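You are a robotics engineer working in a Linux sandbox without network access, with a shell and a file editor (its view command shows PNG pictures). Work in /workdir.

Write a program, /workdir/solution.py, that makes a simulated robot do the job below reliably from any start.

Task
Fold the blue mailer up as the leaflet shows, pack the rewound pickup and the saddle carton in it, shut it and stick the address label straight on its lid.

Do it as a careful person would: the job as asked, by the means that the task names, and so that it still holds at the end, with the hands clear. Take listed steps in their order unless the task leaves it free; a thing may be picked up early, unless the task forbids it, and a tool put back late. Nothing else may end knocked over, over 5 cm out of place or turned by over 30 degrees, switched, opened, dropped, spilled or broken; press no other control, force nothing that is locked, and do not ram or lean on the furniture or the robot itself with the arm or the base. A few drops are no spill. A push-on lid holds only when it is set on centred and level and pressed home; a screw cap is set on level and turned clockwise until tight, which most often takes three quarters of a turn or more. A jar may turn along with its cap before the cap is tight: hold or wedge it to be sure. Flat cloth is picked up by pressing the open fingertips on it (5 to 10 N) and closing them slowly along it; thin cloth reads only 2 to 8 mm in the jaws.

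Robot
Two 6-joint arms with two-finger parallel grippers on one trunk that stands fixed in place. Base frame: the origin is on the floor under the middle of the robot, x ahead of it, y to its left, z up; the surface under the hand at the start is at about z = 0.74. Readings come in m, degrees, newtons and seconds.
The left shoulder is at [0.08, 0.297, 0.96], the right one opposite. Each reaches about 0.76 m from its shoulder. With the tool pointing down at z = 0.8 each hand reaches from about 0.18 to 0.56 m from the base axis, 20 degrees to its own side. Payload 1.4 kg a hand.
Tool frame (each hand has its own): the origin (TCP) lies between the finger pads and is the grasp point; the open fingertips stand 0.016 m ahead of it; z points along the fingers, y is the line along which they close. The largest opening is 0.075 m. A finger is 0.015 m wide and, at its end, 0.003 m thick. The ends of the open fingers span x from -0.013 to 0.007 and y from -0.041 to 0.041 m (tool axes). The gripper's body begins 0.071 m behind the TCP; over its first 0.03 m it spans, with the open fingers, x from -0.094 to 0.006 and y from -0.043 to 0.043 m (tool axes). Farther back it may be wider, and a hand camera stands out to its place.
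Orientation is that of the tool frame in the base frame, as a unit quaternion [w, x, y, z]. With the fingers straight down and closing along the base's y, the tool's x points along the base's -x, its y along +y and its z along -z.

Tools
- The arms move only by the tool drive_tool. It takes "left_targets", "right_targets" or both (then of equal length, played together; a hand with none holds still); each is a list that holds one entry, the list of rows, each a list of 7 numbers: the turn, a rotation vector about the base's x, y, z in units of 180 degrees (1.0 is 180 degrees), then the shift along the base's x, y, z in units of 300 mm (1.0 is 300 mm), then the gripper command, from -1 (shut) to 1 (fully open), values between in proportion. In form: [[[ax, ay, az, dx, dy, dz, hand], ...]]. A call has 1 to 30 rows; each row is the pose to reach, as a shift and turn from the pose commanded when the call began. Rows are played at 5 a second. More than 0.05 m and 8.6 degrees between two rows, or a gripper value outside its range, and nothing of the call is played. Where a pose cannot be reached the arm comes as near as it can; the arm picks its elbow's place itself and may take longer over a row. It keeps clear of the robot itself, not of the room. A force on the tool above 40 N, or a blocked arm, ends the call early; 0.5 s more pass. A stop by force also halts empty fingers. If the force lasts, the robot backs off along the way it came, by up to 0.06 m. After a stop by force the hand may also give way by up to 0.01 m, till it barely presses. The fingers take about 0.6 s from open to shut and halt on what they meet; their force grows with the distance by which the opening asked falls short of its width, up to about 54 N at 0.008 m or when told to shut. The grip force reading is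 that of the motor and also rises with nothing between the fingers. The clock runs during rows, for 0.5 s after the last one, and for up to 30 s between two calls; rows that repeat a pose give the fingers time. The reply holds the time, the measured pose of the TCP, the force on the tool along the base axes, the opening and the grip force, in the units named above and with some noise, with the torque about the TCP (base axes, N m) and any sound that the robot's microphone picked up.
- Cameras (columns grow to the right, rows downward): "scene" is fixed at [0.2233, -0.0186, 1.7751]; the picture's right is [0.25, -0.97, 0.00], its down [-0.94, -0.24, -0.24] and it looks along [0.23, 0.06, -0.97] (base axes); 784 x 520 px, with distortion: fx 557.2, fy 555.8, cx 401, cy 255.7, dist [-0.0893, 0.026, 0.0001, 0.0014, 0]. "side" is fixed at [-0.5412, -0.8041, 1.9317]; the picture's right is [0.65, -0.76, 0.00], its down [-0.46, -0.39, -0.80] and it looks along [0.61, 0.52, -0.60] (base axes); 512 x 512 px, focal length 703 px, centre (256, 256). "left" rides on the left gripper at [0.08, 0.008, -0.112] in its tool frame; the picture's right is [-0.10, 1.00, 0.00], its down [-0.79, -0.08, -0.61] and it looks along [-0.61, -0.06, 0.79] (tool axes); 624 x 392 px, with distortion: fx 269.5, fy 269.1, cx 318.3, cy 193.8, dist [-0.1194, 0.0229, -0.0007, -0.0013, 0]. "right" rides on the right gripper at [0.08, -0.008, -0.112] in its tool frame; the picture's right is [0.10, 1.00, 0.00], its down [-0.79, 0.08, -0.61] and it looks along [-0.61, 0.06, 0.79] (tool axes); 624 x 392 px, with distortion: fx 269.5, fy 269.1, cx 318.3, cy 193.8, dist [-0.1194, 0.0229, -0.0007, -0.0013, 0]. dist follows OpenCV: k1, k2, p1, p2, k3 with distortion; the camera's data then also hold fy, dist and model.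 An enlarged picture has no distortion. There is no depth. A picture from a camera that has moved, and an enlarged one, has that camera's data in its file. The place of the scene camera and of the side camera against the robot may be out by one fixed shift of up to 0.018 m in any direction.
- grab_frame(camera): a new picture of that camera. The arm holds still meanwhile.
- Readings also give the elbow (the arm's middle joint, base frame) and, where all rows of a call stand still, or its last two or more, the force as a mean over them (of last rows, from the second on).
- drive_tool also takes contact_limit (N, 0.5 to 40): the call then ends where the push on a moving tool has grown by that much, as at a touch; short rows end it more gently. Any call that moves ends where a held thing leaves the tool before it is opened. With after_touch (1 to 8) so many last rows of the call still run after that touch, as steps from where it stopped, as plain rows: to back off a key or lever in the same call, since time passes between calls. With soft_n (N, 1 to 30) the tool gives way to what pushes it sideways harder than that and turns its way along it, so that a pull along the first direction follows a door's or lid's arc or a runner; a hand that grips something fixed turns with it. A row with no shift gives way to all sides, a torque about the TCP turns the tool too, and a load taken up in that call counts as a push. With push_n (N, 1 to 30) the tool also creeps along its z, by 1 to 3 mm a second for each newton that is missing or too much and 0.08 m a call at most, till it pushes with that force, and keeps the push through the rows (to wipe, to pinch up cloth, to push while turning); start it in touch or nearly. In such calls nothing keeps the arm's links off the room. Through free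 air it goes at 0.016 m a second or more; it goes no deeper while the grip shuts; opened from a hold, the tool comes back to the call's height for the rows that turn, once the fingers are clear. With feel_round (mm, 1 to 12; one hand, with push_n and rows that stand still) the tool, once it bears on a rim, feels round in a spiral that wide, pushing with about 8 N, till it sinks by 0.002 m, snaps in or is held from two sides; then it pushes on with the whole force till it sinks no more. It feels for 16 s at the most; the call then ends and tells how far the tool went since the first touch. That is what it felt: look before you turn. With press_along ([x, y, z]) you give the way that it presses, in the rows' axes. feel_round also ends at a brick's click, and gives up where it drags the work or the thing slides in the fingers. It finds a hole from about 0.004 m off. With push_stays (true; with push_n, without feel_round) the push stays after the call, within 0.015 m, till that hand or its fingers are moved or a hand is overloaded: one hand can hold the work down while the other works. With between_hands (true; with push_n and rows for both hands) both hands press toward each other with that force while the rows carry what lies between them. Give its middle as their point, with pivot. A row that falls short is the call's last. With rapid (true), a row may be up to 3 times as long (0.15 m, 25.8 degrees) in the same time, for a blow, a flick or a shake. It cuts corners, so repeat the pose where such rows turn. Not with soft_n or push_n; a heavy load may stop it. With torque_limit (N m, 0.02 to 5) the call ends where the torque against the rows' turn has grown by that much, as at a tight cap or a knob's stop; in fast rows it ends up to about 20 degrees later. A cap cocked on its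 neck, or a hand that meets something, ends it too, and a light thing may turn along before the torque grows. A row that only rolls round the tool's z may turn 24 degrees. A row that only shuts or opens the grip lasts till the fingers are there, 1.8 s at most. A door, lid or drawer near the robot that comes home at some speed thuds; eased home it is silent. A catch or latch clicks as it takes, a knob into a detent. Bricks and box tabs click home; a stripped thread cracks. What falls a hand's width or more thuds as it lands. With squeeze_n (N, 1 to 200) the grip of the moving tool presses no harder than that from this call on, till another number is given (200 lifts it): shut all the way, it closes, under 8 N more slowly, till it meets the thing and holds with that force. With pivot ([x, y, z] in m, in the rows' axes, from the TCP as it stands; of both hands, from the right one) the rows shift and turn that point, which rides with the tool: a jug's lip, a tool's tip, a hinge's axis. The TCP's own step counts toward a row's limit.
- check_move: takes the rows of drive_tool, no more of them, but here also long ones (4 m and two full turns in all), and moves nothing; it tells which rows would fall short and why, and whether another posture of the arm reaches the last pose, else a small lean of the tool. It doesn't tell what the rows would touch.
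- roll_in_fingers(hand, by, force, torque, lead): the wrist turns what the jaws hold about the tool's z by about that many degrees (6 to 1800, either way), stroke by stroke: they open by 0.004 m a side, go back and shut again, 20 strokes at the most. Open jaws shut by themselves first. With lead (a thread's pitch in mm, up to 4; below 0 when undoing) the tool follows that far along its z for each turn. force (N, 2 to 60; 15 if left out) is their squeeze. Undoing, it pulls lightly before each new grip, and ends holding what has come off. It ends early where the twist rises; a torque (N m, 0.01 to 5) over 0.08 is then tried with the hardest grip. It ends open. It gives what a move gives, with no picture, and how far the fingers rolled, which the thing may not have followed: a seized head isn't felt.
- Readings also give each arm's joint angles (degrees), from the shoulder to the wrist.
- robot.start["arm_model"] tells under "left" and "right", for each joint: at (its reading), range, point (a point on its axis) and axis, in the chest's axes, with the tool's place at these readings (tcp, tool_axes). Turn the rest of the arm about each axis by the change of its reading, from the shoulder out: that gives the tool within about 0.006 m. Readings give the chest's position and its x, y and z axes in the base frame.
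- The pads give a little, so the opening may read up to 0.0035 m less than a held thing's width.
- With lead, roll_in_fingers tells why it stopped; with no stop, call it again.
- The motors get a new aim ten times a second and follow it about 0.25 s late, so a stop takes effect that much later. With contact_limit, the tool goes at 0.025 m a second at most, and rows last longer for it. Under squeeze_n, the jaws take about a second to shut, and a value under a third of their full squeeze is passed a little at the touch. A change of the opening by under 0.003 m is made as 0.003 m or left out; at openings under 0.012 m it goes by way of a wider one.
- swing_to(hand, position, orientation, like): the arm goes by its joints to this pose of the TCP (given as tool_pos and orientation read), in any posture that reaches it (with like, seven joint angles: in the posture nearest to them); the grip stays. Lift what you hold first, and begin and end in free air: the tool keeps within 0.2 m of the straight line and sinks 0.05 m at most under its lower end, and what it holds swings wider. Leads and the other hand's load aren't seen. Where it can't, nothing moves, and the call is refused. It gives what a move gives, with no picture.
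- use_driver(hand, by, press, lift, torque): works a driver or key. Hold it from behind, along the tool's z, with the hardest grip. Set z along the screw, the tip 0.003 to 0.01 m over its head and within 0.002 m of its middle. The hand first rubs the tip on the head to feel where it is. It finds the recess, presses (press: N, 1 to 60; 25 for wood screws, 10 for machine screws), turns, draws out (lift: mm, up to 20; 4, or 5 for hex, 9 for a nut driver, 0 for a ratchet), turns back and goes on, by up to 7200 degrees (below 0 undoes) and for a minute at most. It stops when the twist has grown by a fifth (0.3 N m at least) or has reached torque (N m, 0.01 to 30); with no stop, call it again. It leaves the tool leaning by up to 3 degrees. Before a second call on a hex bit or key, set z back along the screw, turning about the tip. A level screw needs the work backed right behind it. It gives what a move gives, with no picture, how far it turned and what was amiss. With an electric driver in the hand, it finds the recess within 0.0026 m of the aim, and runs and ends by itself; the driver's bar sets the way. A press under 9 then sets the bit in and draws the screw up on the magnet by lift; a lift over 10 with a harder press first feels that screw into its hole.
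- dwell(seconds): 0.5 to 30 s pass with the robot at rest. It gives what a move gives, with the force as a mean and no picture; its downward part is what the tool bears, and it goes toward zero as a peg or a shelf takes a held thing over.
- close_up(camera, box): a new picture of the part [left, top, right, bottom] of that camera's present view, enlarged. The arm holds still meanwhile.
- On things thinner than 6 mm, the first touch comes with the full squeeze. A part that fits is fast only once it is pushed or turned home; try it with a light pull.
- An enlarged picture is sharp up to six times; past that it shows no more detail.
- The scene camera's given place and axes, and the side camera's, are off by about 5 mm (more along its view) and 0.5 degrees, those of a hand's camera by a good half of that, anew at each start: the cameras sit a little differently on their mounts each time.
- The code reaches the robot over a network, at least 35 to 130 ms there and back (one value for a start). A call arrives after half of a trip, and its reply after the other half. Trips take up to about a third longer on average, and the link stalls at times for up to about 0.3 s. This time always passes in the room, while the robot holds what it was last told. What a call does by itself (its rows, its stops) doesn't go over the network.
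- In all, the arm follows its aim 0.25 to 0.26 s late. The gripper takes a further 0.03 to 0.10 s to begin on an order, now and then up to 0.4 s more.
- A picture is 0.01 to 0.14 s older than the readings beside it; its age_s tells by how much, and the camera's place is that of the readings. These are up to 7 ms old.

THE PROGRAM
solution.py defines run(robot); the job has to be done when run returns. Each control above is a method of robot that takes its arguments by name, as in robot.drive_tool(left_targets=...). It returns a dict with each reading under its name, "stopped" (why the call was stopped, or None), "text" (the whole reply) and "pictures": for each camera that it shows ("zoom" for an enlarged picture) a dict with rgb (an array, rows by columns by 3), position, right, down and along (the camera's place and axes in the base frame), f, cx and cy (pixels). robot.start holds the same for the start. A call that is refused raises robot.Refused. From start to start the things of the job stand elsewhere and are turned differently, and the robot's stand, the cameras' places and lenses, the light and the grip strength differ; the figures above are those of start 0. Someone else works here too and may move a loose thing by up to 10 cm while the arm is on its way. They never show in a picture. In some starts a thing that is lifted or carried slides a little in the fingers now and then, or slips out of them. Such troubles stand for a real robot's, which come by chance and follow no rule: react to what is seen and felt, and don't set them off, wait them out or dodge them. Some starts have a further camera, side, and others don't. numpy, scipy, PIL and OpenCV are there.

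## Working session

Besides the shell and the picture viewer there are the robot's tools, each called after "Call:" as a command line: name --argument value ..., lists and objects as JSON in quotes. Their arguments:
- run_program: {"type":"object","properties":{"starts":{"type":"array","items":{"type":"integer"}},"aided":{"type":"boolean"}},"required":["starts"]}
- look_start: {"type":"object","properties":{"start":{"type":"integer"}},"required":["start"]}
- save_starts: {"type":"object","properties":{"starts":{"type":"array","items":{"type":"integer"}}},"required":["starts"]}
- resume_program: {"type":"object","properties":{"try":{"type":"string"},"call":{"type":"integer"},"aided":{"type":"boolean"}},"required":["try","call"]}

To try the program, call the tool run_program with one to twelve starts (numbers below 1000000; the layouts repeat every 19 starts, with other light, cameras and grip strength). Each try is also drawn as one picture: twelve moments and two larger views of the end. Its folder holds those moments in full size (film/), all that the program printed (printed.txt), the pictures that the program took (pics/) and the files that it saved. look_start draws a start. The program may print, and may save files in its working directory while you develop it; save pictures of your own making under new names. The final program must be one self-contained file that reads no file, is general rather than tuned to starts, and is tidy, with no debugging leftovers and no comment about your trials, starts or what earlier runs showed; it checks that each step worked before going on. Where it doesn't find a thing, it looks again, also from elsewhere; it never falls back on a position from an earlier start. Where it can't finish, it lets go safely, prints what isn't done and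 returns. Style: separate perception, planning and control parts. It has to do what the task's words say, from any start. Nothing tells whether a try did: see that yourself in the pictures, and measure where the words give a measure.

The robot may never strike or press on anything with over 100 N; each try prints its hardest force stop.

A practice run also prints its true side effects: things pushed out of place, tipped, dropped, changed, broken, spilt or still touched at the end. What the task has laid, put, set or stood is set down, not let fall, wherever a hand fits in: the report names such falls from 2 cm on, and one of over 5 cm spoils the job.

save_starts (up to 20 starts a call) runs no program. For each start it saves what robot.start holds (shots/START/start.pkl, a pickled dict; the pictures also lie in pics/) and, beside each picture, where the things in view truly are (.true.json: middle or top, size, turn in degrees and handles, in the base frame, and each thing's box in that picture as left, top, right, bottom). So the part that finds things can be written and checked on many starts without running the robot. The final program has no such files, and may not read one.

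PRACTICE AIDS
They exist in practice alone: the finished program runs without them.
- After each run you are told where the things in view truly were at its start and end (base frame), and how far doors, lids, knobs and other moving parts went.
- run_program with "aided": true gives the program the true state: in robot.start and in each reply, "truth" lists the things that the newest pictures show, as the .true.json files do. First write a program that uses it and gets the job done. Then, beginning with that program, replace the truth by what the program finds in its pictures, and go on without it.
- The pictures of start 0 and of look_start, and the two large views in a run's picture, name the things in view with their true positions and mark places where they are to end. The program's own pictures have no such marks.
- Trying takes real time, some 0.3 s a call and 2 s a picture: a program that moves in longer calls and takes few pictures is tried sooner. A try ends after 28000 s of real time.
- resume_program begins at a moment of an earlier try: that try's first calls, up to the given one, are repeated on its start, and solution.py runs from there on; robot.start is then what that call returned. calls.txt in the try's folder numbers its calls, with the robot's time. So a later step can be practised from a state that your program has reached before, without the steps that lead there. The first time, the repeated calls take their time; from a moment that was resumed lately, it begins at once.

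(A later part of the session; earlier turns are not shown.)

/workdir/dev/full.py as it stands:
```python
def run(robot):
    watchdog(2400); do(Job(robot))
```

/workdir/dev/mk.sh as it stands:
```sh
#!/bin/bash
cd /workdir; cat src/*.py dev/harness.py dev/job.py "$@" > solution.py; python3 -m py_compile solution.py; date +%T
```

```bash
cd /workdir && cat dev/harness.py dev/job.py dev/r.py dev/off.py
```

```text
# ---------------- dev harness
import signal, pickle, os, time, json
np.set_printoptions(precision=1, suppress=True, linewidth=200)
def watchdog(sec):
    def boom(*a): raise RuntimeError('watchdog')
    signal.signal(signal.SIGALRM,boom); signal.alarm(sec)
SHORT={n:''.join(w[0] for w in n.split()) if ' ' in n else n for n in PANELS}
def truth_name(n):
    return n.replace('blue mailer ','').replace('wall top','top').replace(' wall','').replace('lid wing','wing').replace(' flap','')
class Spy:
    def __init__(s,robot):
        s.robot=robot; s.start=robot.start; s.n=0; s.truth={}; s.fresh=set(); s.take(robot.start); s.Refused=getattr(robot,'Refused',Exception); s.hist=[]
    def take(s,r):
        if 'truth' in r:
            s.fresh=set()
            for t in r['truth']: s.truth[truth_name(t['name'])]=t; s.fresh.add(truth_name(t['name']))
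    def __getattr__(s,k):
        f=getattr(s.robot,k)
        def call(**kw):
            r=f(**kw); s.n+=1; s.take(r)
            if k!='check_move':
                extra=[l for l in r['text'].split('\n') if not l.startswith(('time','left_','right_','chest','left joints','right joints','taken','stops so far')) and 'f, cx' not in l]
                if r['stopped'] or extra: print(f'  !![{s.n}]',r['stopped'],[e[:170] for e in extra])
            return r
        return call
    def frame(s):
        t=s.truth['blue mailer']; return flat_pose(t['centre'][0]*1000,t['centre'][1]*1000,t['yaw'],TABLE)@pose((0,-51.5*(1-cos(t.get('tilt',0))),0))
    def angles(s): return {k:t['now'] for k,t in s.truth.items() if 'now' in t and k in CREASES}
def rep(rig,M,tag=''):
    s=rig.robot; I=inverse(M); o=f'[{s.n}] {tag:9s}'
    for h in HANDS:
        t=rig.tip(h)
        if t[2,3]<880: o+=f' {h[0]}{np.round((I@t)[:3,3]).astype(int)}e{I[:3,:3]@(t-rig.aim(h))[:3,3]}F{I[:3,:3]@rig.force(h)}'.replace('  ',' ')
    if 'blue mailer' in s.truth:
        m=s.truth['blue mailer']; o+=f' M{np.round(apply(I,np.array(m["centre"])*1000)).astype(int)}y{wrap(m["yaw"]-yaw_of(M)):.0f}t{m["tilt"]}'
    print(o,' '.join(f'{SHORT[k]}{"=" if k in s.fresh else "~"}{a:.0f}' for k,a in s.angles().items() if abs(a)>0.9))
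def save(view,name): cv2.imwrite(name+'.jpg',view.rgb[:,:,::-1])
def checkpoint(obj,rig,name):
    obj.last=None; spy=rig.robot; rig.robot=None; rig.reply={k:v for k,v in rig.reply.items() if k!='pictures'}
    sg=rig.calibration.sightings; rig.calibration.sightings=[]; rig.calibration.fingertips={h:[] for h in HANDS}
    with open(f'ck_{name}.pkl','wb') as f: Pk(f).dump((obj,spy.n,spy.truth))
    rig.robot=spy; rig.calibration.sightings=sg; print(f'CK {name} {spy.n}')
class Pk(pickle.Pickler):
    def persistent_id(s,o):
        if isinstance(o,type) and globals().get(o.__name__) is o and o.__module__ not in ('builtins',) and not o.__module__.startswith(('scipy','numpy')): return o.__name__
    def reducer_override(s,o):
        c=type(o)
        if globals().get(c.__name__) is c and not c.__module__.startswith(('scipy','numpy','builtins')):
            import copyreg; return copyreg._reconstructor,(c,object,None),o.__dict__
        return NotImplemented
class Un(pickle.Unpickler):
    def persistent_load(s,n): return globals()[n]
def restore(robot,path):
    obj,n,truth=Un(open(path,'rb')).load(); spy=Spy(robot); spy.n=n; spy.truth=truth|spy.truth; return obj,spy
def tool(M,p,lean,cam):
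    z=-unit(lean); x=np.asarray(cam,float); x=unit(x-z*(x@z))
    return M@pose(p,np.c_[x,np.cross(z,x),z])
# ---------------- dev job
Final=Job; final_run=run
class Job(Final):
    every=99; quiet=True; fix=np.eye(4); last=None
    def __init__(s,robot): Final.__init__(s,Spy(robot))
    def calibrate(s):
        Final.calibrate(s); cal=s.rig.calibration; spy=s.rig.robot
        print('cal',np.round(np.percentile([float(np.std(edge_errors(v,e,s.mailer.frame,cal.camera_frame(v)))) for v,e in cal.sightings],(50,100)),1),len(cal.sightings))
        if spy.truth: s.fix=s.mailer.frame@inverse(spy.frame())
        cal.fingertips={h:[] for h in HANDS}
    def fit(s,view,old):
        dd=dict(s.doubts); t=time.time(); ok=Final.fit(s,view,old); spy=s.rig.robot; d=inverse(old.frame)@s.mailer.frame; A=s.mailer.angles; e=''
        if spy.truth:
            keep(s,view,old,dd)
            if 'blue mailer' in spy.fresh and ok:
                m=inverse(s.mailer.frame)@s.fix@spy.frame()
                if np.linalg.norm(m[:2,3])>7 or abs(yaw_of(m))>3: e=f' OFF{np.round(m[:2,3]).astype(int).tolist()}y{yaw_of(m):.0f}'
                elif spy.truth['blue mailer']['tilt']<3: s.fix=blend(s.fix,s.mailer.frame@inverse(spy.frame()),0.5)
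        T={k:a for k,a in spy.angles().items() if k in spy.fresh}
        print(f'[{spy.n}] {"seen" if ok else "UNSEEN"} {(view.hand or "s")[0]} d{np.round(d[:3,3]).astype(int).tolist()}y{yaw_of(d):.0f}{e}'.replace(', ',','),' '.join(f'{SHORT[k]}={a:.0f}'+(f'?{s.doubts[k]:.0f}' if s.doubts[k]>6 else '')+(f'!{T[k]:.0f}' if abs(T.get(k,a)-a)>4 else '') for k,a in A.items() if k not in s.fast and (abs(a)>3.5 or abs(T.get(k,a)-a)>4)))
        if getattr(s,'cheat',0): s.mailer=s.mailer.folded({k:a for k,a in T.items() if k not in s.fast})
        return ok
    def choose(s,ways,others=None):
        t=time.time()
        try: way,st=Final.choose(s,ways,others)
        except Trouble: diagnose(s,ways,4,others); raise
        if way is s.last: return way,st
        s.last=way; a,b=st[0][0].mailer.frame,st[-1][-1].mailer.frame; P=lambda f:f'({f[0,3]:.0f},{f[1,3]:.0f},{yaw_of(f):.0f})'
        print(f'WAY {way.hand} {way.maker.__name__}{str([round(float(d)) if isinstance(d,float) else d for d in way.details if not isinstance(d,(dict,np.ndarray,list))]).replace(" ","")} {P(a)}{"" if np.allclose(a,b) else "->"+P(b)}',s.attitude(sum(st,[]))); return way,st
    def pin(s,hand,pin): Final.pin(s,hand,pin); s.show('pin '+s.attitude([pin])+' ',hand,s.pins[hand][0])
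    def true_item(s,name):
        t=s.rig.robot.truth.get({'pickup':'rewound pickup','carton':'saddle carton','feeder':'label feeder','leaflet':'leaflet'}[name]); return f"{np.round(np.array(t['centre'])*1000).astype(int).tolist()} {t['yaw']:.0f} t{t.get('tilt')}" if t else '-'
    def survey(s):
        Final.survey(s); print('survey',s.room.near_edge,s.room.left_edge,*[f'{n}{np.round(f[:2,3]).astype(int).tolist()}{yaw_of(f):.0f}/{s.true_item(n)}' for n,f in s.things.items() if n!='leaflet'])
    def transfer(s,way):
        name=way.details[0]; print('transfer',name,way.hand,way.details[2:4]); Final.transfer(s,way); b=s.things[name]; print('moved',name,'->',b[:2,3],round(yaw_of(b)),name in s.packed); checkpoint(s,s.rig,str(s.rig.robot.n))
    def spot(s,name,cam,*a):
        was=s.things[name]; ok=Final.spot(s,name,cam,*a); b=s.things[name]; print(f'[{s.rig.robot.n}] spot',name,cam,ok,b[:2,3],round(yaw_of(b)),'d',(b-was)[:2,3],'true',s.true_item(name)); return ok
    def label_amiss(s,e):
        a=Final.label_amiss(s,e); spy=s.rig.robot; t=spy.truth.get('address label')
        print('label amiss',a if a is None else (a[:2,3],round(yaw_of(a))),'exp',e[:3,3],t and (apply(inverse(spy.frame()),np.array(t['centre'])*1000),round(t['yaw']-yaw_of(spy.frame())),t['tilt'])); return a
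    def show(s,tag,hand,stop=None):
        rig=s.rig; spy=rig.robot; I=inverse(s.mailer.frame); T=I@rig.tip(hand); want=(stop.mailer if stop else s.mailer).angles
        e=I[:3,:3]@(rig.tip(hand)-stop.pose)[:3,3] if stop else np.zeros(0); r=lambda v:str(np.round(v).astype(int).tolist()).replace(' ',''); M=''
        if 'blue mailer' in spy.fresh:
            m=inverse((stop.mailer if stop else s.mailer).frame)@s.fix@spy.frame(); M=f' M{r(m[:2,3])}y{yaw_of(m):.0f}t{spy.truth["blue mailer"]["tilt"]}'
        print(f'[{spy.n}] {tag} {hand[0]}{r(T[:3,3])} e{r(e)} F{r(I[:3,:3]@rig.force(hand))} o{rig.opening(hand):.1f}{M}',
              ' '.join(f'{SHORT[k]}={a:.0f}/{want[k]:.0f}' for k,a in spy.angles().items() if k in spy.fresh and k not in s.fast and max(abs(a-s.mailer.angles[k]),abs(a-want[k]))>4.5))
    def attitude(s,stops):
        I=inverse(s.mailer.frame); f=lambda v: f'{np.degrees(np.arctan2(v[1],v[0])):.0f}'
        o=[f'{np.degrees(np.arccos(min(-T[2,2],1))):.0f}@{f(-T[:3,2])}c{f(T[:3,0])}' for T in (I@x.pose for x in stops)]
        o=[x for i,x in enumerate(o) if i==0 or x!=o[i-1]]
        return ' '.join(o if len(o)<5 else [o[int(i)] for i in np.linspace(0,len(o)-1,4)])
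    def zoom(s,h,name,r=35): save(s.rig.look(h,s.rig.tip(h)[:3,3],r),name)
    def play(s,hand,stops,hold=1):
        for i in range(0,len(stops),s.every):
            part=stops[i:i+s.every]; s.rig.follow(hand,part,hold); s.show(f'{i+len(part)}/{len(stops)}',hand,part[-1])
        if stops: s.expect(stops[-1].mailer)
    def push(s,hand,stops):
        f=s.rig.follow; got=[]
        def follow(h,st,*a,**k):
            r=f(h,st,*a,**k)
            if s.every<9 or st[0].pose is stops[-1].pose: s.show(f'push {np.linalg.norm(st[0].force):.1f}N',h,st[0])
            return r
        s.rig.follow=follow
        try: Final.push(s,hand,stops)
        finally: del s.rig.follow
    def perform(s,way,*a,**k):
        Final.perform(s,way,*a,**k); checkpoint(s,s.rig,str(s.rig.robot.n))
    def way_for(s,*steps):
        t=time.time(); c=best_way(s.rig.arms,s.room,s.mailer,steps[0](s.mailer),helped=True)[0]
        print('cost',round(c,1))
        if c>7: diagnose(s,steps[0](s.mailer),1)
        return Final.way_for(s,*steps)
STEPS='get_ready clear_table raise_walls fold_ears roll_sides pack fold_flaps shut_lid label finish'.split()
def do(j,first='get_ready',last='finish'):
    """Run some steps with the log in log.txt and a short account printed."""
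    import sys,io,contextlib,traceback
    class Tee:
        def __init__(s): s.f=open('log.txt','w'); s.out=sys.stdout
        def write(s,t):
            s.f.write(t); s.f.flush()
            if t.startswith('Trying'): s.out.write(f'[{j.rig.robot.n}] '+t[16:110]+'\n')
        def flush(s): pass
    t=time.time(); marks=[]; err=''
    with contextlib.redirect_stdout(Tee()):
        try:
            for name in STEPS[STEPS.index(first):STEPS.index(last)+1]:
                print('=====',name); getattr(j,name)(); checkpoint(j,j.rig,name); marks.append(f'{name}:{j.rig.robot.n}')
        except Exception as e:
            err=f'FAILED {name} [{j.rig.robot.n}] {e!r}'[:200]; print(''.join(traceback.format_exc().splitlines(1)[-9:])); checkpoint(j,j.rig,'fail')
    print(*marks,err or 'OK',f'{time.time()-t:.0f}s')
def keep(j,v,old,doubts):
    spy=j.rig.robot; os.makedirs('views',exist_ok=True)
    d={k:getattr(v,k) for k in ('frame','given','focal','centre','dist','hand')}; d['jpg']=cv2.imencode('.jpg',v.rgb,[1,97])[1]
    d|=dict(truth=j.fix@spy.frame(),angles=j.mailer.angles|{k:a for k,a in spy.angles().items() if k in spy.fresh},fresh=set(spy.fresh),guess=(old.frame,old.angles),doubts=doubts,balls=[j.rig.balls(h)[0] for h in HANDS],things=dict(j.things),fast=dict(j.fast),packed=dict(j.packed))
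    pickle.dump(d,open(f'views/{spy.n:03d}.pkl','wb'))
def resume(robot,path):
    j,spy=restore(robot,'/workdir/runs/'+path); j.rig.robot=spy; j.rig.reply=robot.start; j.mailer=j.mailer.folded({})
    for a in j.rig.arms.values(): a.load=NO_LOAD
    upgrade(j)
    return j
def why(arm,room,stops,others=None):
    for i,st in enumerate(stops):
        ok=np.flatnonzero(np.isfinite(st.cost)); q,js=arm.solve(st.poses[ok]); g=js>4; o=f'stop {i}: n {len(ok)} joints ok {g.sum()} (best {js.max(initial=-99):.0f})'
        if g.any():
            b=arm.balls(q[g],st.opening); sl=room.slack(b,st.mailer,st.touch,st.ignore,others); k=sl.argmax(); o+=f' room ok {(sl>-3).sum()} (best {sl.max():.1f})'
            if sl.max()<0:
                c=b[k]; parts={n:st.mailer.distances(c,[n])-BALL_RADII-(CLEAR_IN_TOUCH if n in st.touch else CLEAR) for n in PANELS if n not in st.ignore}
                parts|={n:B.distances(c)-BALL_RADII-CLEAR for n,B in (room.blocks|{'platform':PLATFORM}).items() if n not in st.ignore}
                parts['table']=c[:,2]-BALL_RADII-TABLE-(CLEAR_IN_TOUCH if 'table' in st.touch else CLEAR)
                o+=' '+' '.join(f'{n}:{v.min():.0f}(back {BALL_BACK[v.argmin()]:.0f})' for n,v in parts.items() if v.min()<0)
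            if (sl>-3).any(): continue
        print(o)
    for n in range(1,len(stops)+1):
        if not np.isfinite(plan_stroke(arm,room,stops[:n],others)): print('dies at',n-1); break
    I=inverse(stops[0].mailer.frame); f=lambda v: f'{np.degrees(np.arctan2(v[1],v[0])):.0f}'
    for k in (max(n-2,0),n-1):
        st=stops[k]; c=rate(arm,room,st,np.arange(len(st.cost)),others); o=np.argsort(c)[:8]
        print(k,np.isfinite(c).sum(),[f'{np.degrees(np.arccos(min(-T[2,2],1))):.0f}@{f(-T[:3,2])}c{f(T[:3,0])}:{x:.1f}' for T,x in zip(I@st.poses[o],c[o])])
def reason(arm,room,st,others=None):
    ok=np.flatnonzero(np.isfinite(st.cost)); q,js=arm.solve(st.poses[ok]); g=js>4
    if not g.any():
        k=js.argmax(); d=np.degrees(np.minimum(q[k]-arm.limits[:,0],arm.limits[:,1]-q[k])); return f'j{d.argmin()}:{js[k]:.0f}'
    b=arm.balls(q[g],st.opening); sl=room.slack(b,st.mailer,st.touch,st.ignore,others); c=b[sl.argmax()]
    if sl.max()>LEAST: return 'turn'
    parts={SHORT.get(n,n):st.mailer.distances(c,[n])-BALL_RADII-(CLEAR_IN_TOUCH if n in st.touch else CLEAR) for n in PANELS if n not in st.ignore}
    parts|={n:B.distances(c)-BALL_RADII-(14 if n=='platform' else CLEAR) for n,B in (room.blocks|{'platform':PLATFORM}).items() if n not in st.ignore}
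    parts['table']=c[:,2]-BALL_RADII-TABLE-(CLEAR_IN_TOUCH if 'table' in st.touch else CLEAR)
    n=min(parts,key=lambda n:parts[n].min()); return f'{n}:{parts[n].min():.0f}b{BALL_BACK[parts[n].argmin()]:.0f}'
def diagnose(j,ways,n=8,others=None):
    got=[]
    for w in ways:
        k,h,c=[d for d in w.details if not isinstance(d,(dict,np.ndarray))],w.hand,w.cost
        stops=sum(w.strokes(j.mailer),[]); arm=j.rig.arms[h]
        bad=[i for i,st in enumerate(stops) if not np.isfinite(rate(arm,j.room,st,np.flatnonzero(np.isfinite(st.cost)),others)).any()]
        got.append((len(bad)+c/10,h,k,bad,stops))
    for _,h,k,bad,stops in sorted(got,key=lambda g:g[0])[:n]:
        print(h[0],k,len(stops),' '.join(f'{i}={reason(j.rig.arms[h],j.room,stops[i],others)}' for i in bad[:7]) or f'{plan_stroke(j.rig.arms[h],j.room,stops,others):.1f}')
def upgrade(j):
    j.every=99; j.rig.unsure=getattr(j.rig,'unsure',set())

_plan_route=plan_route
def plan_route(*a):
    t=time.time()
    try: return _plan_route(*a)
    except Trouble:
        with open(f'route_{int(time.time())%10000}.pkl','wb') as f: Pk(f).dump(a)
        raise
    finally:
        if time.time()-t>3: print(f'route took {time.time()-t:.0f}s')
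def run(robot):
    watchdog(2400); j=resume(robot,'079_start3/ck_93.pkl'); do(j,'raise_walls')
# offline use: from off import *
import os,glob
_src=''.join(open(f).read() for f in sorted(glob.glob('/workdir/src/*.py'))+['/workdir/dev/harness.py','/workdir/dev/job.py'])
exec(compile(_src,'all','exec'),globals())
def load(path):
    o=Un(open('/workdir/runs/'+path,'rb')).load()
    return o
def job(path):
    j,n,truth=load(path); j.truth=truth; return j
```

```bash
cd /workdir && cp -r src /tmp/src_0225 && dev/mk.sh dev/full.py && cat src/55_strokes.py | sed -n 1,330p
```

```text
02:21:04
# ======================================================================================
# Planning: the strokes that fold the card
# ======================================================================================

def all_attitudes():
    """The hand's axes for every lean up to 72 degrees and every roll."""
    leans = [np.eye(3)] + [turn((cos(way), sin(way), 0), 12 * ring) for ring in range(1, 7)
                           for way in np.arange(0, 360, 360 / (8, 12, 18, 24, 36, 36)[ring - 1])]
    return np.array([lean @ turn(Z, roll) @ DOWN for lean in leans for roll in np.arange(0, 360, 22.5)])


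ATTITUDES = all_attitudes()
LEANS = np.degrees(np.arccos(-ATTITUDES[:, 2, 2]))
LIFT_OPENING = 44.0
PIN_FORCE = 22.0
LATCH_FORCES = (10, 15, 20, 25)
LABEL_FREE, LABEL_DROOP = 71.0, 4.0
OUTER, INNER = -1, 1
TIP_BALLS = HAND_BALLS[HAND_BALLS[:, 2] > -50]


def tip_poses(mailer, point, *normals):
    """Poses of the shut fingers whose tip rests, at a point, on planes with these normals."""
    axes = mailer.frame[:3, :3] @ ATTITUDES
    return pose(point + sum((np.abs(normal @ axes) @ (6.5, 3, 0))[:, None] * normal for normal in normals), axes)


def grip_axes(panel, slope, slant, sign):
    """Axes, in the flat blank's frame, of a hand that meets a panel's free edge.

    The fingers close across a plane that rises from the crease at the slope, and slant within that plane."""
    back = turn(Z, slant) @ PANELS[panel].outward
    return turn(PANELS[panel].axis, slope) @ np.c_[np.cross(back, sign * Z), sign * Z, -back]


def grip_pose(mailer, panel, tip, slant, sign):
    """The fingers on both faces of a panel, their tips at a point of the flat blank."""
    return mailer.panel_frames()[panel] @ pose((*tip, CARD / 2), grip_axes(panel, 0, slant, sign))


def push_stop(mailer, panel, point, force=0.0, gap=0.0, face=OUTER, finger=0, opening=0.0, touch=(), attitudes=ATTITUDES,
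              flank=8.0, **more):
    """One finger (1 or -1), or both shut (0), on a face of a panel, the tip over a point of the flat blank.

    Where the finger leans past the panel's edge, its flank bears on that edge instead, which is avoided beyond some millimetres."""
    frame, outline, axes = mailer.panel_frames()[panel], PANELS[panel], mailer.frame[:3, :3] @ attitudes
    centres, radii = np.split(TIP_BALLS[finger * TIP_BALLS[:, 1] >= 0], [3], 1)
    balls = centres @ np.swapaxes(frame[:3, :3].T @ axes, 1, 2)
    beside = np.maximum(((balls[..., :2] + point) @ outline.normals.T - outline.limits).max(-1), 0)
    reach = np.sqrt(np.maximum(radii.T ** 2 - beside ** 2, 0))
    depths = np.where((reach > 0) | (radii.T < 1.6), reach - face * balls[..., 2], -np.inf)
    depth = depths.max(1)
    heights = CARD / 2 + face * (CARD / 2 + gap + depth)
    places = apply(frame, np.c_[np.tile(point, (len(depth), 1)), heights]) - finger * opening / 2 * axes[:, :, 1]
    stop = Stop(pose(places, axes), mailer, opening, -face * force * frame[:3, 2], (panel, *touch), **more)
    stop.cost += 1.7 * (1 + attitudes[:, 2, 2]) + ((depth - depths[:, radii[:, 0] < 2].max(1)) / flank) ** 2
    return stop


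def bent(mailer, shares, slope):
    """The mailer with a chain of creases bent further, each by its share, until the last panel has a slope."""
    more = max(slope - sum(mailer.angles[name] for name in shares), 0)
    return mailer.folded({name: mailer.angles[name] + share * more for name, share in shares.items()})


def pad_stop(mailer, panel, shares, point, lean, slant, sign, below=0.0, beyond=0.0, press=0.0, lift=0.0,
             opening=LIFT_OPENING, speed=30):
    """The end of the outer finger's pad at a point of a panel's underside, or below it or farther in."""
    frame = mailer.panel_frames()[panel]
    along = -frame[:3, :3] @ PANELS[panel].outward
    axes = mailer.frame[:3, :3] @ grip_axes(panel, 90 - lean, slant, sign)
    at = apply(frame, (*point, 0)) + beyond * along - below * Z
    at[2] = max(at[2], mailer.frame[2, 3] + 3 * sin(lean) + 6 * abs(sin(slant)))
    return Stop(pose(at + sign * axes[:, 1] * opening / 2, axes), mailer, opening, press * along + lift * frame[:3, 2],
                ("table", *shares), speed=speed)


def pry_stroke(mailer, panel, edge, shares, slope, slant, sign):
    """Press a finger's pad against a cut edge that lies on the table and draw it up by friction."""
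    def stop(state, **more):
        return pad_stop(state, panel, shares, edge, 7, slant, sign, **more)

    stops = [stop(mailer, below=-22, beyond=-6, speed=50), stop(mailer, below=9, beyond=-6, lift=-3.5),
             stop(mailer, below=9, beyond=5, press=7, lift=-3.5), stop(mailer, below=9, beyond=5, press=7, lift=-3)]
    stops += [stop(bent(mailer, shares, part * slope), beyond=5, press=7, lift=1.5 + part, speed=10 + 15 * part) for part in (0.1, 0.3, 0.5, 0.75, 1)]
    raised = stops[-1].mailer
    stops.append(stop(raised, beyond=-10, speed=60))
    stops[-1].mailer = mailer.sprung_back({name: (0.7 if len(shares) == 1 else 1) * raised.angles[name] for name in shares})
    return stops[:4], stops[4:-1], stops[-1:]


def scoop_stroke(mailer, panel, edge, tip, shares, slope, slant, sign):
    """Bring a finger under the edge of a panel that stands a little off the table, slide in and grip it."""
    def stop(state, lean, slanted, point=edge, **more):
        return pad_stop(state, panel, shares, point, lean, slanted * slant, sign, **more)

    stops = [stop(mailer, 12, 0.3, below=-20, beyond=-9, speed=50), stop(mailer, 12, 0.3, below=9, beyond=-9, lift=-1.5),
             stop(mailer, 12, 0.3, below=9, beyond=2, press=4.5, lift=-1.5)]
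    for part in (0.4, 0.55, 0.7, 0.85, 1):
        stops.append(stop(bent(mailer, shares, part * slope), 12 + (78 - slope) * (part - 0.25) / 0.75, part,
                          below=4, beyond=4 * part + 2, press=5 - 3 * part, lift=1))
    state = stops[-1].mailer
    stops.append(stop(state, 90 - slope, 1, tip, opening=16))
    stops[-1].ignore = (panel,)
    return stops + [Stop(grip_pose(state, panel, tip, slant, sign), state, 0, touch=("table", *shares), ignore=(panel,), speed=25)]


def hold_down(mailer, wall, angle, opening):
    """The force with which a hand that turns a wall has to keep the base on the table."""
    return -Z * (0 if opening else 0.7 + mailer.torque(wall, angle) / 80)


def ear_grip(mailer, wall, side, tip, slant, sign):
    """Makes the stops of a hand that holds a wall's ear; the ear may be bent to any angle that leaves it room."""
    s, w, ear = SIDE[side], 1 if wall == "back" else -1, f"{side} {wall} ear"

    def stop(angle, opening=0.0, back=0.0, bends=np.arange(0, 61, 7.5), speed=45):
        bends = np.array([bend for bend in bends if 43.5 * sin(bend - 4) * -cos(angle) < 3.5 * sin(angle)] or [0])
        poses = [grip_pose(mailer.folded({wall: angle, ear: bend}), ear, (s * tip[0], w * tip[1]), s * w * slant, sign)
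                 @ pose(-back * Z) for bend in bends]
        return Stop(poses, mailer.folded({wall: angle}), opening, hold_down(mailer, wall, angle, opening),
                    ("table", wall, f"{side} wing"), (ear,), bends ** 2 / 2500, speed)
    return stop


def turn_and_leave(stop, mailer, wall, ear, first, top):
    """Turn a gripped wall to an angle; then back to where it will rest, and let go."""
    rested = mailer.sprung_back({wall: top}, held=True).folded({ear: min(mailer.angles[ear], 8)})
    rest, bend = rested.angles[wall], mailer.angles[ear] / 2
    there = [stop(angle) for angle in np.linspace(first, top, 2 + int((top - first) / 13))[1:-1]] + [stop(top, bends=[-6 if top < 120 else 0])]
    back = [stop(angle, speed=60) for angle in np.linspace(top, rest, 5)[1:]]
    for part, share in zip(back, (0.75, 0.5, 0.25, 0)):
        part.force = share * there[-1].force - (1 - share) * 0.7 * Z
    leave = [stop(rest, 26, away, np.maximum(bend + np.array([-15, -7, 0, 7]), 0), 60) for away in (0, 22, 45)]
    leave[-1].mailer = rested
    return there, back + leave


def raise_stroke(mailer, wall, side, top, tip, slope, slant, sign):
    """Scoop up an ear and turn its wall up by it: the stops to take hold, to turn, and to leave."""
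    s, w, ear = SIDE[side], 1 if wall == "back" else -1, f"{side} {wall} ear"
    take = scoop_stroke(mailer, ear, (s * 127.5, w * 76), (s * tip[0], w * tip[1]), {ear: 1}, slope, s * w * slant, sign)
    mailer = mailer.sprung_back({ear: slope})
    return take, *turn_and_leave(ear_grip(mailer, wall, side, tip, slant, sign), mailer, wall, ear, mailer.angles[wall], top)


def regrip_stroke(mailer, wall, side, top, tip, ahead, slant, sign):
    """Grip the ear of a half-raised wall, the hand some degrees ahead of the wall, and turn the wall on."""
    ear, stop = f"{side} {wall} ear", ear_grip(mailer, wall, side, tip, slant, sign)
    first, bends = mailer.angles[wall] + ahead, np.maximum(mailer.angles[ear] + np.array([-15, -7, 0, 7]), 0)
    take = [stop(first, opening, away, bends) for opening, away in ((48, 45), (48, 22), (48, 0), (0, 0))]
    for part in take[:-1]:
        part.mailer = mailer
        part.poses[:, :3, 3] += stop(mailer.angles[wall], bends=bends[:1]).pose[:3, 3] - take[-1].pose[:3, 3]
    return take, *turn_and_leave(stop, mailer, wall, ear, first, top)


def edge_hold_stroke(mailer, panel, angle, tip, depth, slant, sign, press):
    """Grip a raised panel, which brings its crease to an angle, just to have a hold on the mailer."""
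    def stop(opening, away, state, press=0.0):
        axes = grip_pose(held, panel, tip, slant, sign)[:3, :3]
        return Stop(pose(grip_pose(state, panel, tip, slant, sign)[:3, 3], axes) @ pose(-away * Z), state, opening,
                    -Z * press, ("table", "tuck", *(name for name in PANELS if PANELS[name].parent == panel)), (panel,))

    held = mailer.folded({panel: angle})
    opened = [stop(44, part * depth, mailer) for part in (0, 0.5, 1)]
    return opened[::-1] + [stop(0, 0, held)], [stop(0, 0, held, press)], [stop(0, 0, held)] + opened


def tipped(mailer, tilt=None):
    """The mailer rocked back until it lies on its lid, with its base and front wall in the air; or part of the way."""
    back = mailer.angles["back"] - (0 if mailer.angles["base"] > 10 else 3)
    return mailer.folded({"back": back, "base": back if tilt is None else tilt})


def tip_stroke(mailer, along):
    """Press the half-raised lid down to the table, where it stays."""
    def press(share, gap=0.0):
        return push_stop(tipped(mailer, share * tipped(mailer).angles["base"]), "lid", (along, 135), gap=gap, face=INNER, speed=45,
                         touch=("table", "back"))
    return [press(0, 14), press(0)], [press(share) for share in (0.3, 0.6, 0.9)], [press(1, 25)]


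def lay_stroke(mailer, along, first, top, slant, sign):
    """Grip the front wall of the tipped mailer, the fingers at some slope, and lay the base down with that wall upright."""
    def stop(tilt, slope, opening=0.0, away=0.0, state=None):
        held = mailer.folded({"base": tilt, "front": slope - tilt})
        grip = grip_pose(held, "front", (along, -91), slant, sign)
        grip[:3, 3] = grip_pose(state or held, "front", (along, -91), slant, sign)[:3, 3]
        return Stop(grip @ pose(-away * Z), state or held, opening, -Z * (0 if opening else 0.5 + (slope - tilt) / 40),
                    ("table", "front", *EARS["front"]), () if opening else ("front",), speed=60)

    mailer = tipped(mailer)
    tilt, rested = mailer.angles["base"], mailer.sprung_back({"front": top}).folded({"base": 0, "back": mailer.angles["back"] + 3})
    take = [stop(tilt, first, opening, away, mailer) for opening, away in ((56, 42), (56, 20), (56, 0), (0, 0))]
    there = [stop(tilt * (1 - share), first + share * (top - first)) for share in (0.25, 0.5, 0.75, 1)]
    return take, there, [stop(0, 76), stop(0, 76, 50, 0, rested), stop(0, 76, 50, 30, rested)]


def front_stroke(mailer, along):
    """Push the half-raised front wall right over."""
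    def push(angle, load=1.0, gap=0.0, reach=46):
        return push_stop(mailer.folded({"front": angle}), "front", (along, -HALF_DEPTH - reach), load * mailer.torque("front", angle) / reach,
                         gap, touch=EARS["front"], speed=45)

    now, rest = mailer.angles["front"], mailer.sprung_back({"front": FULL_FOLD}, held=True).angles["front"]
    there = [push(angle) for angle in (60, 76, 92, 108, 124, 137, 147) if angle > now + 4]
    return [push(now, 0, 12), push(now, 0)], there, [push(130, 0.6), push(112, 0.3), push(95, 0), push(rest, 0, 10)]


def ear_stroke(mailer, wall, side):
    """Push the ear of a raised wall right round; low down, and dragging it down so that the wall stays up."""
    s, w, ear = SIDE[side], 1 if wall == "back" else -1, f"{side} {wall} ear"

    def push(angle, load=0.0, gap=0.0, drag=0.0):
        state = mailer.folded({ear: angle, wall: mailer.angles[wall] + drag * max(84 - mailer.angles[wall], 0)})
        stop = push_stop(state, ear, (s * 117, w * (69 - 6 * drag)), load * mailer.torque(ear, angle) / 37, gap, touch=("table", "base"), flank=1.0, speed=55)
        stop.force[2] -= 1.2 * drag * (load > 0)
        return stop

    now = mailer.angles[ear]
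    course = ((25, 2, 0), (50, 2, 0), (75, 1.5, 0.3), (100, 1, 0.7), (120, 1, 1), (138, 0.7, 1), (152, 0.5, 1))
    there = [push(angle, load, 0, drag) for angle, load, drag in course if angle > now + 5]
    return [push(now, 0, 13), push(now)], there, [push(130, 0.5, 0, 1), push(105, 0.1, 0, 1), push(88, 0, 3, 1), push(88, 0, 14)]


def side_creases(side):
    return [f"{side} {part}" for part in ("outer", "top", "inner")]


def side_parts(side):
    return [*side_creases(side), f"{side} front ear", f"{side} back ear"]


def flap_stop(mailer, side, sign, part, reach, wall, hem, lean, opening=0.0, inward=0.0, up=0.0, gap=0.0, speed=35):
    """The inner finger on a side flap's inner wall, or the outer finger on its outer wall; the fingers close across the creases."""
    s, (outer, top, inner), panel = SIDE[side], side_creases(side), f"{side} {part}"
    ears = [f"{side} {wall} ear" for wall in EARS]
    angles = {outer: wall, top: min(hem, 90), inner: hem - 90} | dict.fromkeys(ears, wall)
    state = mailer.folded({name: max(angle, mailer.angles[name]) for name, angle in angles.items()})
    attitudes = np.array([grip_axes(outer, 90 - lean, s * slant, sign) for slant in range(-40, 11, 10)])
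    stop = push_stop(state, panel, (PANELS[panel].hinge[0] + s * reach, 0), 0, gap, OUTER, sign if panel == inner else -sign, opening,
                     ("table", outer, top, inner), attitudes, speed=speed, ignore=(outer, top, inner, *ears) if panel == outer else ())
    stop.force = mailer.direction(-s * inward, 0, up)
    return stop


def stand_stroke(mailer, side, sign):
    """Get a finger under a side flap and lift it, close to its creases, until its outer wall stands."""
    outer, top, inner = side_creases(side)
    stop = functools.partial(flap_stop, mailer.folded({top: 7, inner: 15}), side, sign, "inner")
    take = [stop(72, 0, 0, 56, gap=14), stop(44, 0, 0, 58, gap=2)]
    there = [stop(*row) for row in ((33, 10, 36, 58, 0, 0.5, 1), (21, 22, 42, 60, 0, 1, 1), (13, 40, 45, 60, 0, 2, 0.5),
                                    (13, 62, 48, 60, 0, 2, 0), (13, 78, 50, 60, 0, 2, -0.5), (13, 90, 52, 60, 0, 2, -1))]
    back = [stop(13, 70, 40, 60, speed=60), stop(13, 48, 30, 60, gap=12, speed=60)]
    back[-1].mailer = back[-1].mailer.folded({outer: 50, top: 10, inner: 20})
    return take, there, back


def roll_stroke(mailer, side, sign):
    """Back a side flap's outer wall with one finger, curl the flap over the ears with the other, and pinch it home."""
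    stop = functools.partial(flap_stop, mailer, side, sign)
    take = [stop("inner", 13, 0, 0, 60, gap=12), stop("inner", 13, 0, 0, 60)]
    lift = [stop("inner", 13, 64, 42, 60, 12, 1.5, -0.5), stop("inner", 13, 80, 48, 60, 34, 2, -1)]
    curl = [stop("outer", *row) for row in ((37, 90, 50, 60, 40, 2.5, -1), (37, 90, 67, 48, 44, 2.5, -2), (37, 90, 85, 32, 46, 2.5, -2),
                                            (37, 90, 104, 16, 46, 2, -3), (35, 90, 122, 0, 42, 0, -3), (28, 90, 145, 0, 31, -1, -3),
                                            (27, 90, 165, 0, 20, 0, 2), (27, 90, 180, 0, 10, 0, 2))]
    curl[-1].peak = -LATCH_FORCES[-2] * Z
    leave = [stop("outer", 25, 90, 180, 0, 22, gap=6.5) for _ in range(2)]
    leave[1].poses = pose(62 * Z) @ leave[1].poses
    return take, lift + curl, leave


def brace_stroke(mailer, side, lean, swing):
    """Lay the slanting edges of the open fingers on both ears of one side and press them down, which stands the walls upright."""
    s = SIDE[side]
    axes = mailer.frame[:3, :3] @ turn(Z, swing) @ turn(Y, s * lean) @ turn(Z, 90 - 90 * s) @ DOWN

    def stop(share, force, up=0.0, speed=30):
        state = mailer.folded({wall: mailer.angles[wall] + share * (91 - mailer.angles[wall]) for wall in EARS})
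        front, back = (apply(state.panel_frames()[f"{side} {wall} ear"], (s * 116, w * 98.3, CARD / 2)) for wall, w in zip(EARS, (-1, 1)))
        opening = np.clip((back - front) @ mailer.direction(0, 1) - 8, 0, FULL_OPENING)
        return Stop(pose((front + back) / 2 + up * Z + axes @ (15, 0, 9), axes), state, opening, -force * Z,
                    ignore=[f"{side} {wall} ear" for wall in EARS], speed=speed)

    return [stop(0, 0, 18), stop(0, 3)], [stop(0, 7), stop(0.5, 9), stop(1, 12)], [stop(1, 0, 4), stop(1, 0, 25, 60)]


def tuck_stroke(mailer, along):
    """Push the tuck over while the other hand holds the lid; not too far, since its spring is what keeps the lid shut."""
    def push(angle, load=1.0, gap=0.0, reach=39):
        return push_stop(mailer.folded({"tuck": angle}), "tuck", (along, LID_END + reach), load * mailer.torque("tuck", angle) / reach,
                         gap, touch=("lid",), flank=3.0, speed=55)

    now, rest = mailer.angles["tuck"], mailer.sprung_back({"tuck": 124}, held=True).angles["tuck"]
    there = [push(angle) for angle in (15, 32, 50, 68, 86, 105, 124) if angle > now + 4]
    return [push(now, 0, 13), push(now, 0)], there, [push(105, 0.6), push(86, 0.3), push(rest, 0), push(rest, 0, 14)]


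def wing_stroke(mailer, side):
    """Push a wing of the upright lid right round, low down so that the lid gives little."""
    wing = f"{side} wing"

    def push(angle, load=0.0, gap=0.0, lid=0.0):
        state = mailer.folded({wing: angle, "lid": mailer.angles["lid"] + lid})
        return push_stop(state, wing, (SIDE[side] * 109, 155), load * mailer.torque(wing, angle) / 37, gap, touch=("lid",), flank=2.0, speed=55)

    now = mailer.angles[wing]
    course = ((22, 1, 5), (45, 1, 8), (70, 1, 5), (95, 1, 0), (118, 1, -3), (138, 1, -4), (155, 1, -5))
    there = [push(angle, load, 0, lid) for angle, load, lid in course if angle > now + 5]
    return [push(now, 0, 13), push(now)], there, [push(132, 0.5), push(108, 0.1), push(88, 0, 3), push(88, 0, 14)]


def shut_stroke(mailer, leaning, slant, sign):
    """Wedge lid and tuck between the fingers, lower them until the tuck is behind the front wall, and press the lid home."""
    def stop(lid, lean, depth, opening, press=0.0, down=0.0, gap=0.0):
        frame = mailer.folded({"lid": lid}).panel_frames()["lid"]
        behind, across = apply(frame, (0, LID_END - depth, -gap)), mailer.direction(0, -cos(leaning * lean), -sin(leaning * lean))
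        _, along, inside = apply(inverse(frame), behind + opening * across) - (0, LID_END, CARD)
        tuck = np.clip(np.degrees(np.arctan2(inside, along)), min(mailer.angles["tuck"], 90), 180) if inside > 0 else 90
        back = turn(across, slant) @ np.cross(across, mailer.direction(1, 0))
        axes = np.c_[np.cross(back, sign * across), sign * across, -back]
        return Stop(pose(behind + across * opening / 2 + 6 * abs(sin(slant)) * back, axes), mailer.folded({"lid": lid, "tuck": tuck}),
                    opening, press * frame[:3, 2] - down * Z, ("lid", "tuck", "front"), speed=32, toward=frame[:3, 2])

    now = mailer.angles["lid"]
    take = [stop(now, now / 2, *row) for row in ((-36, 47, 0, 0, 6), (-10, 47, 0, 1, 5), (12, 45, 0, 2, 3), (28, 41, 0, 3))]
    lower = [stop(*row) for row in ((14, 6, 31, 40, 2, 3.5), (28, 14, 33, 39, 3, 2.5), (42, 22, 34, 38, 3, 1), (56, 29, 35, 37, 3), (68, 34, 35, 36, 3), (76, 36, 35, 36, 3))
             if row[0] > now + 5]
    home = [stop(*row) for row in ((76, 22, 34, 42, 3), (78, 8, 31, 52, 3), (84, 0, 28, 60, 3), (96, 0, 26, 60, 8))]
```

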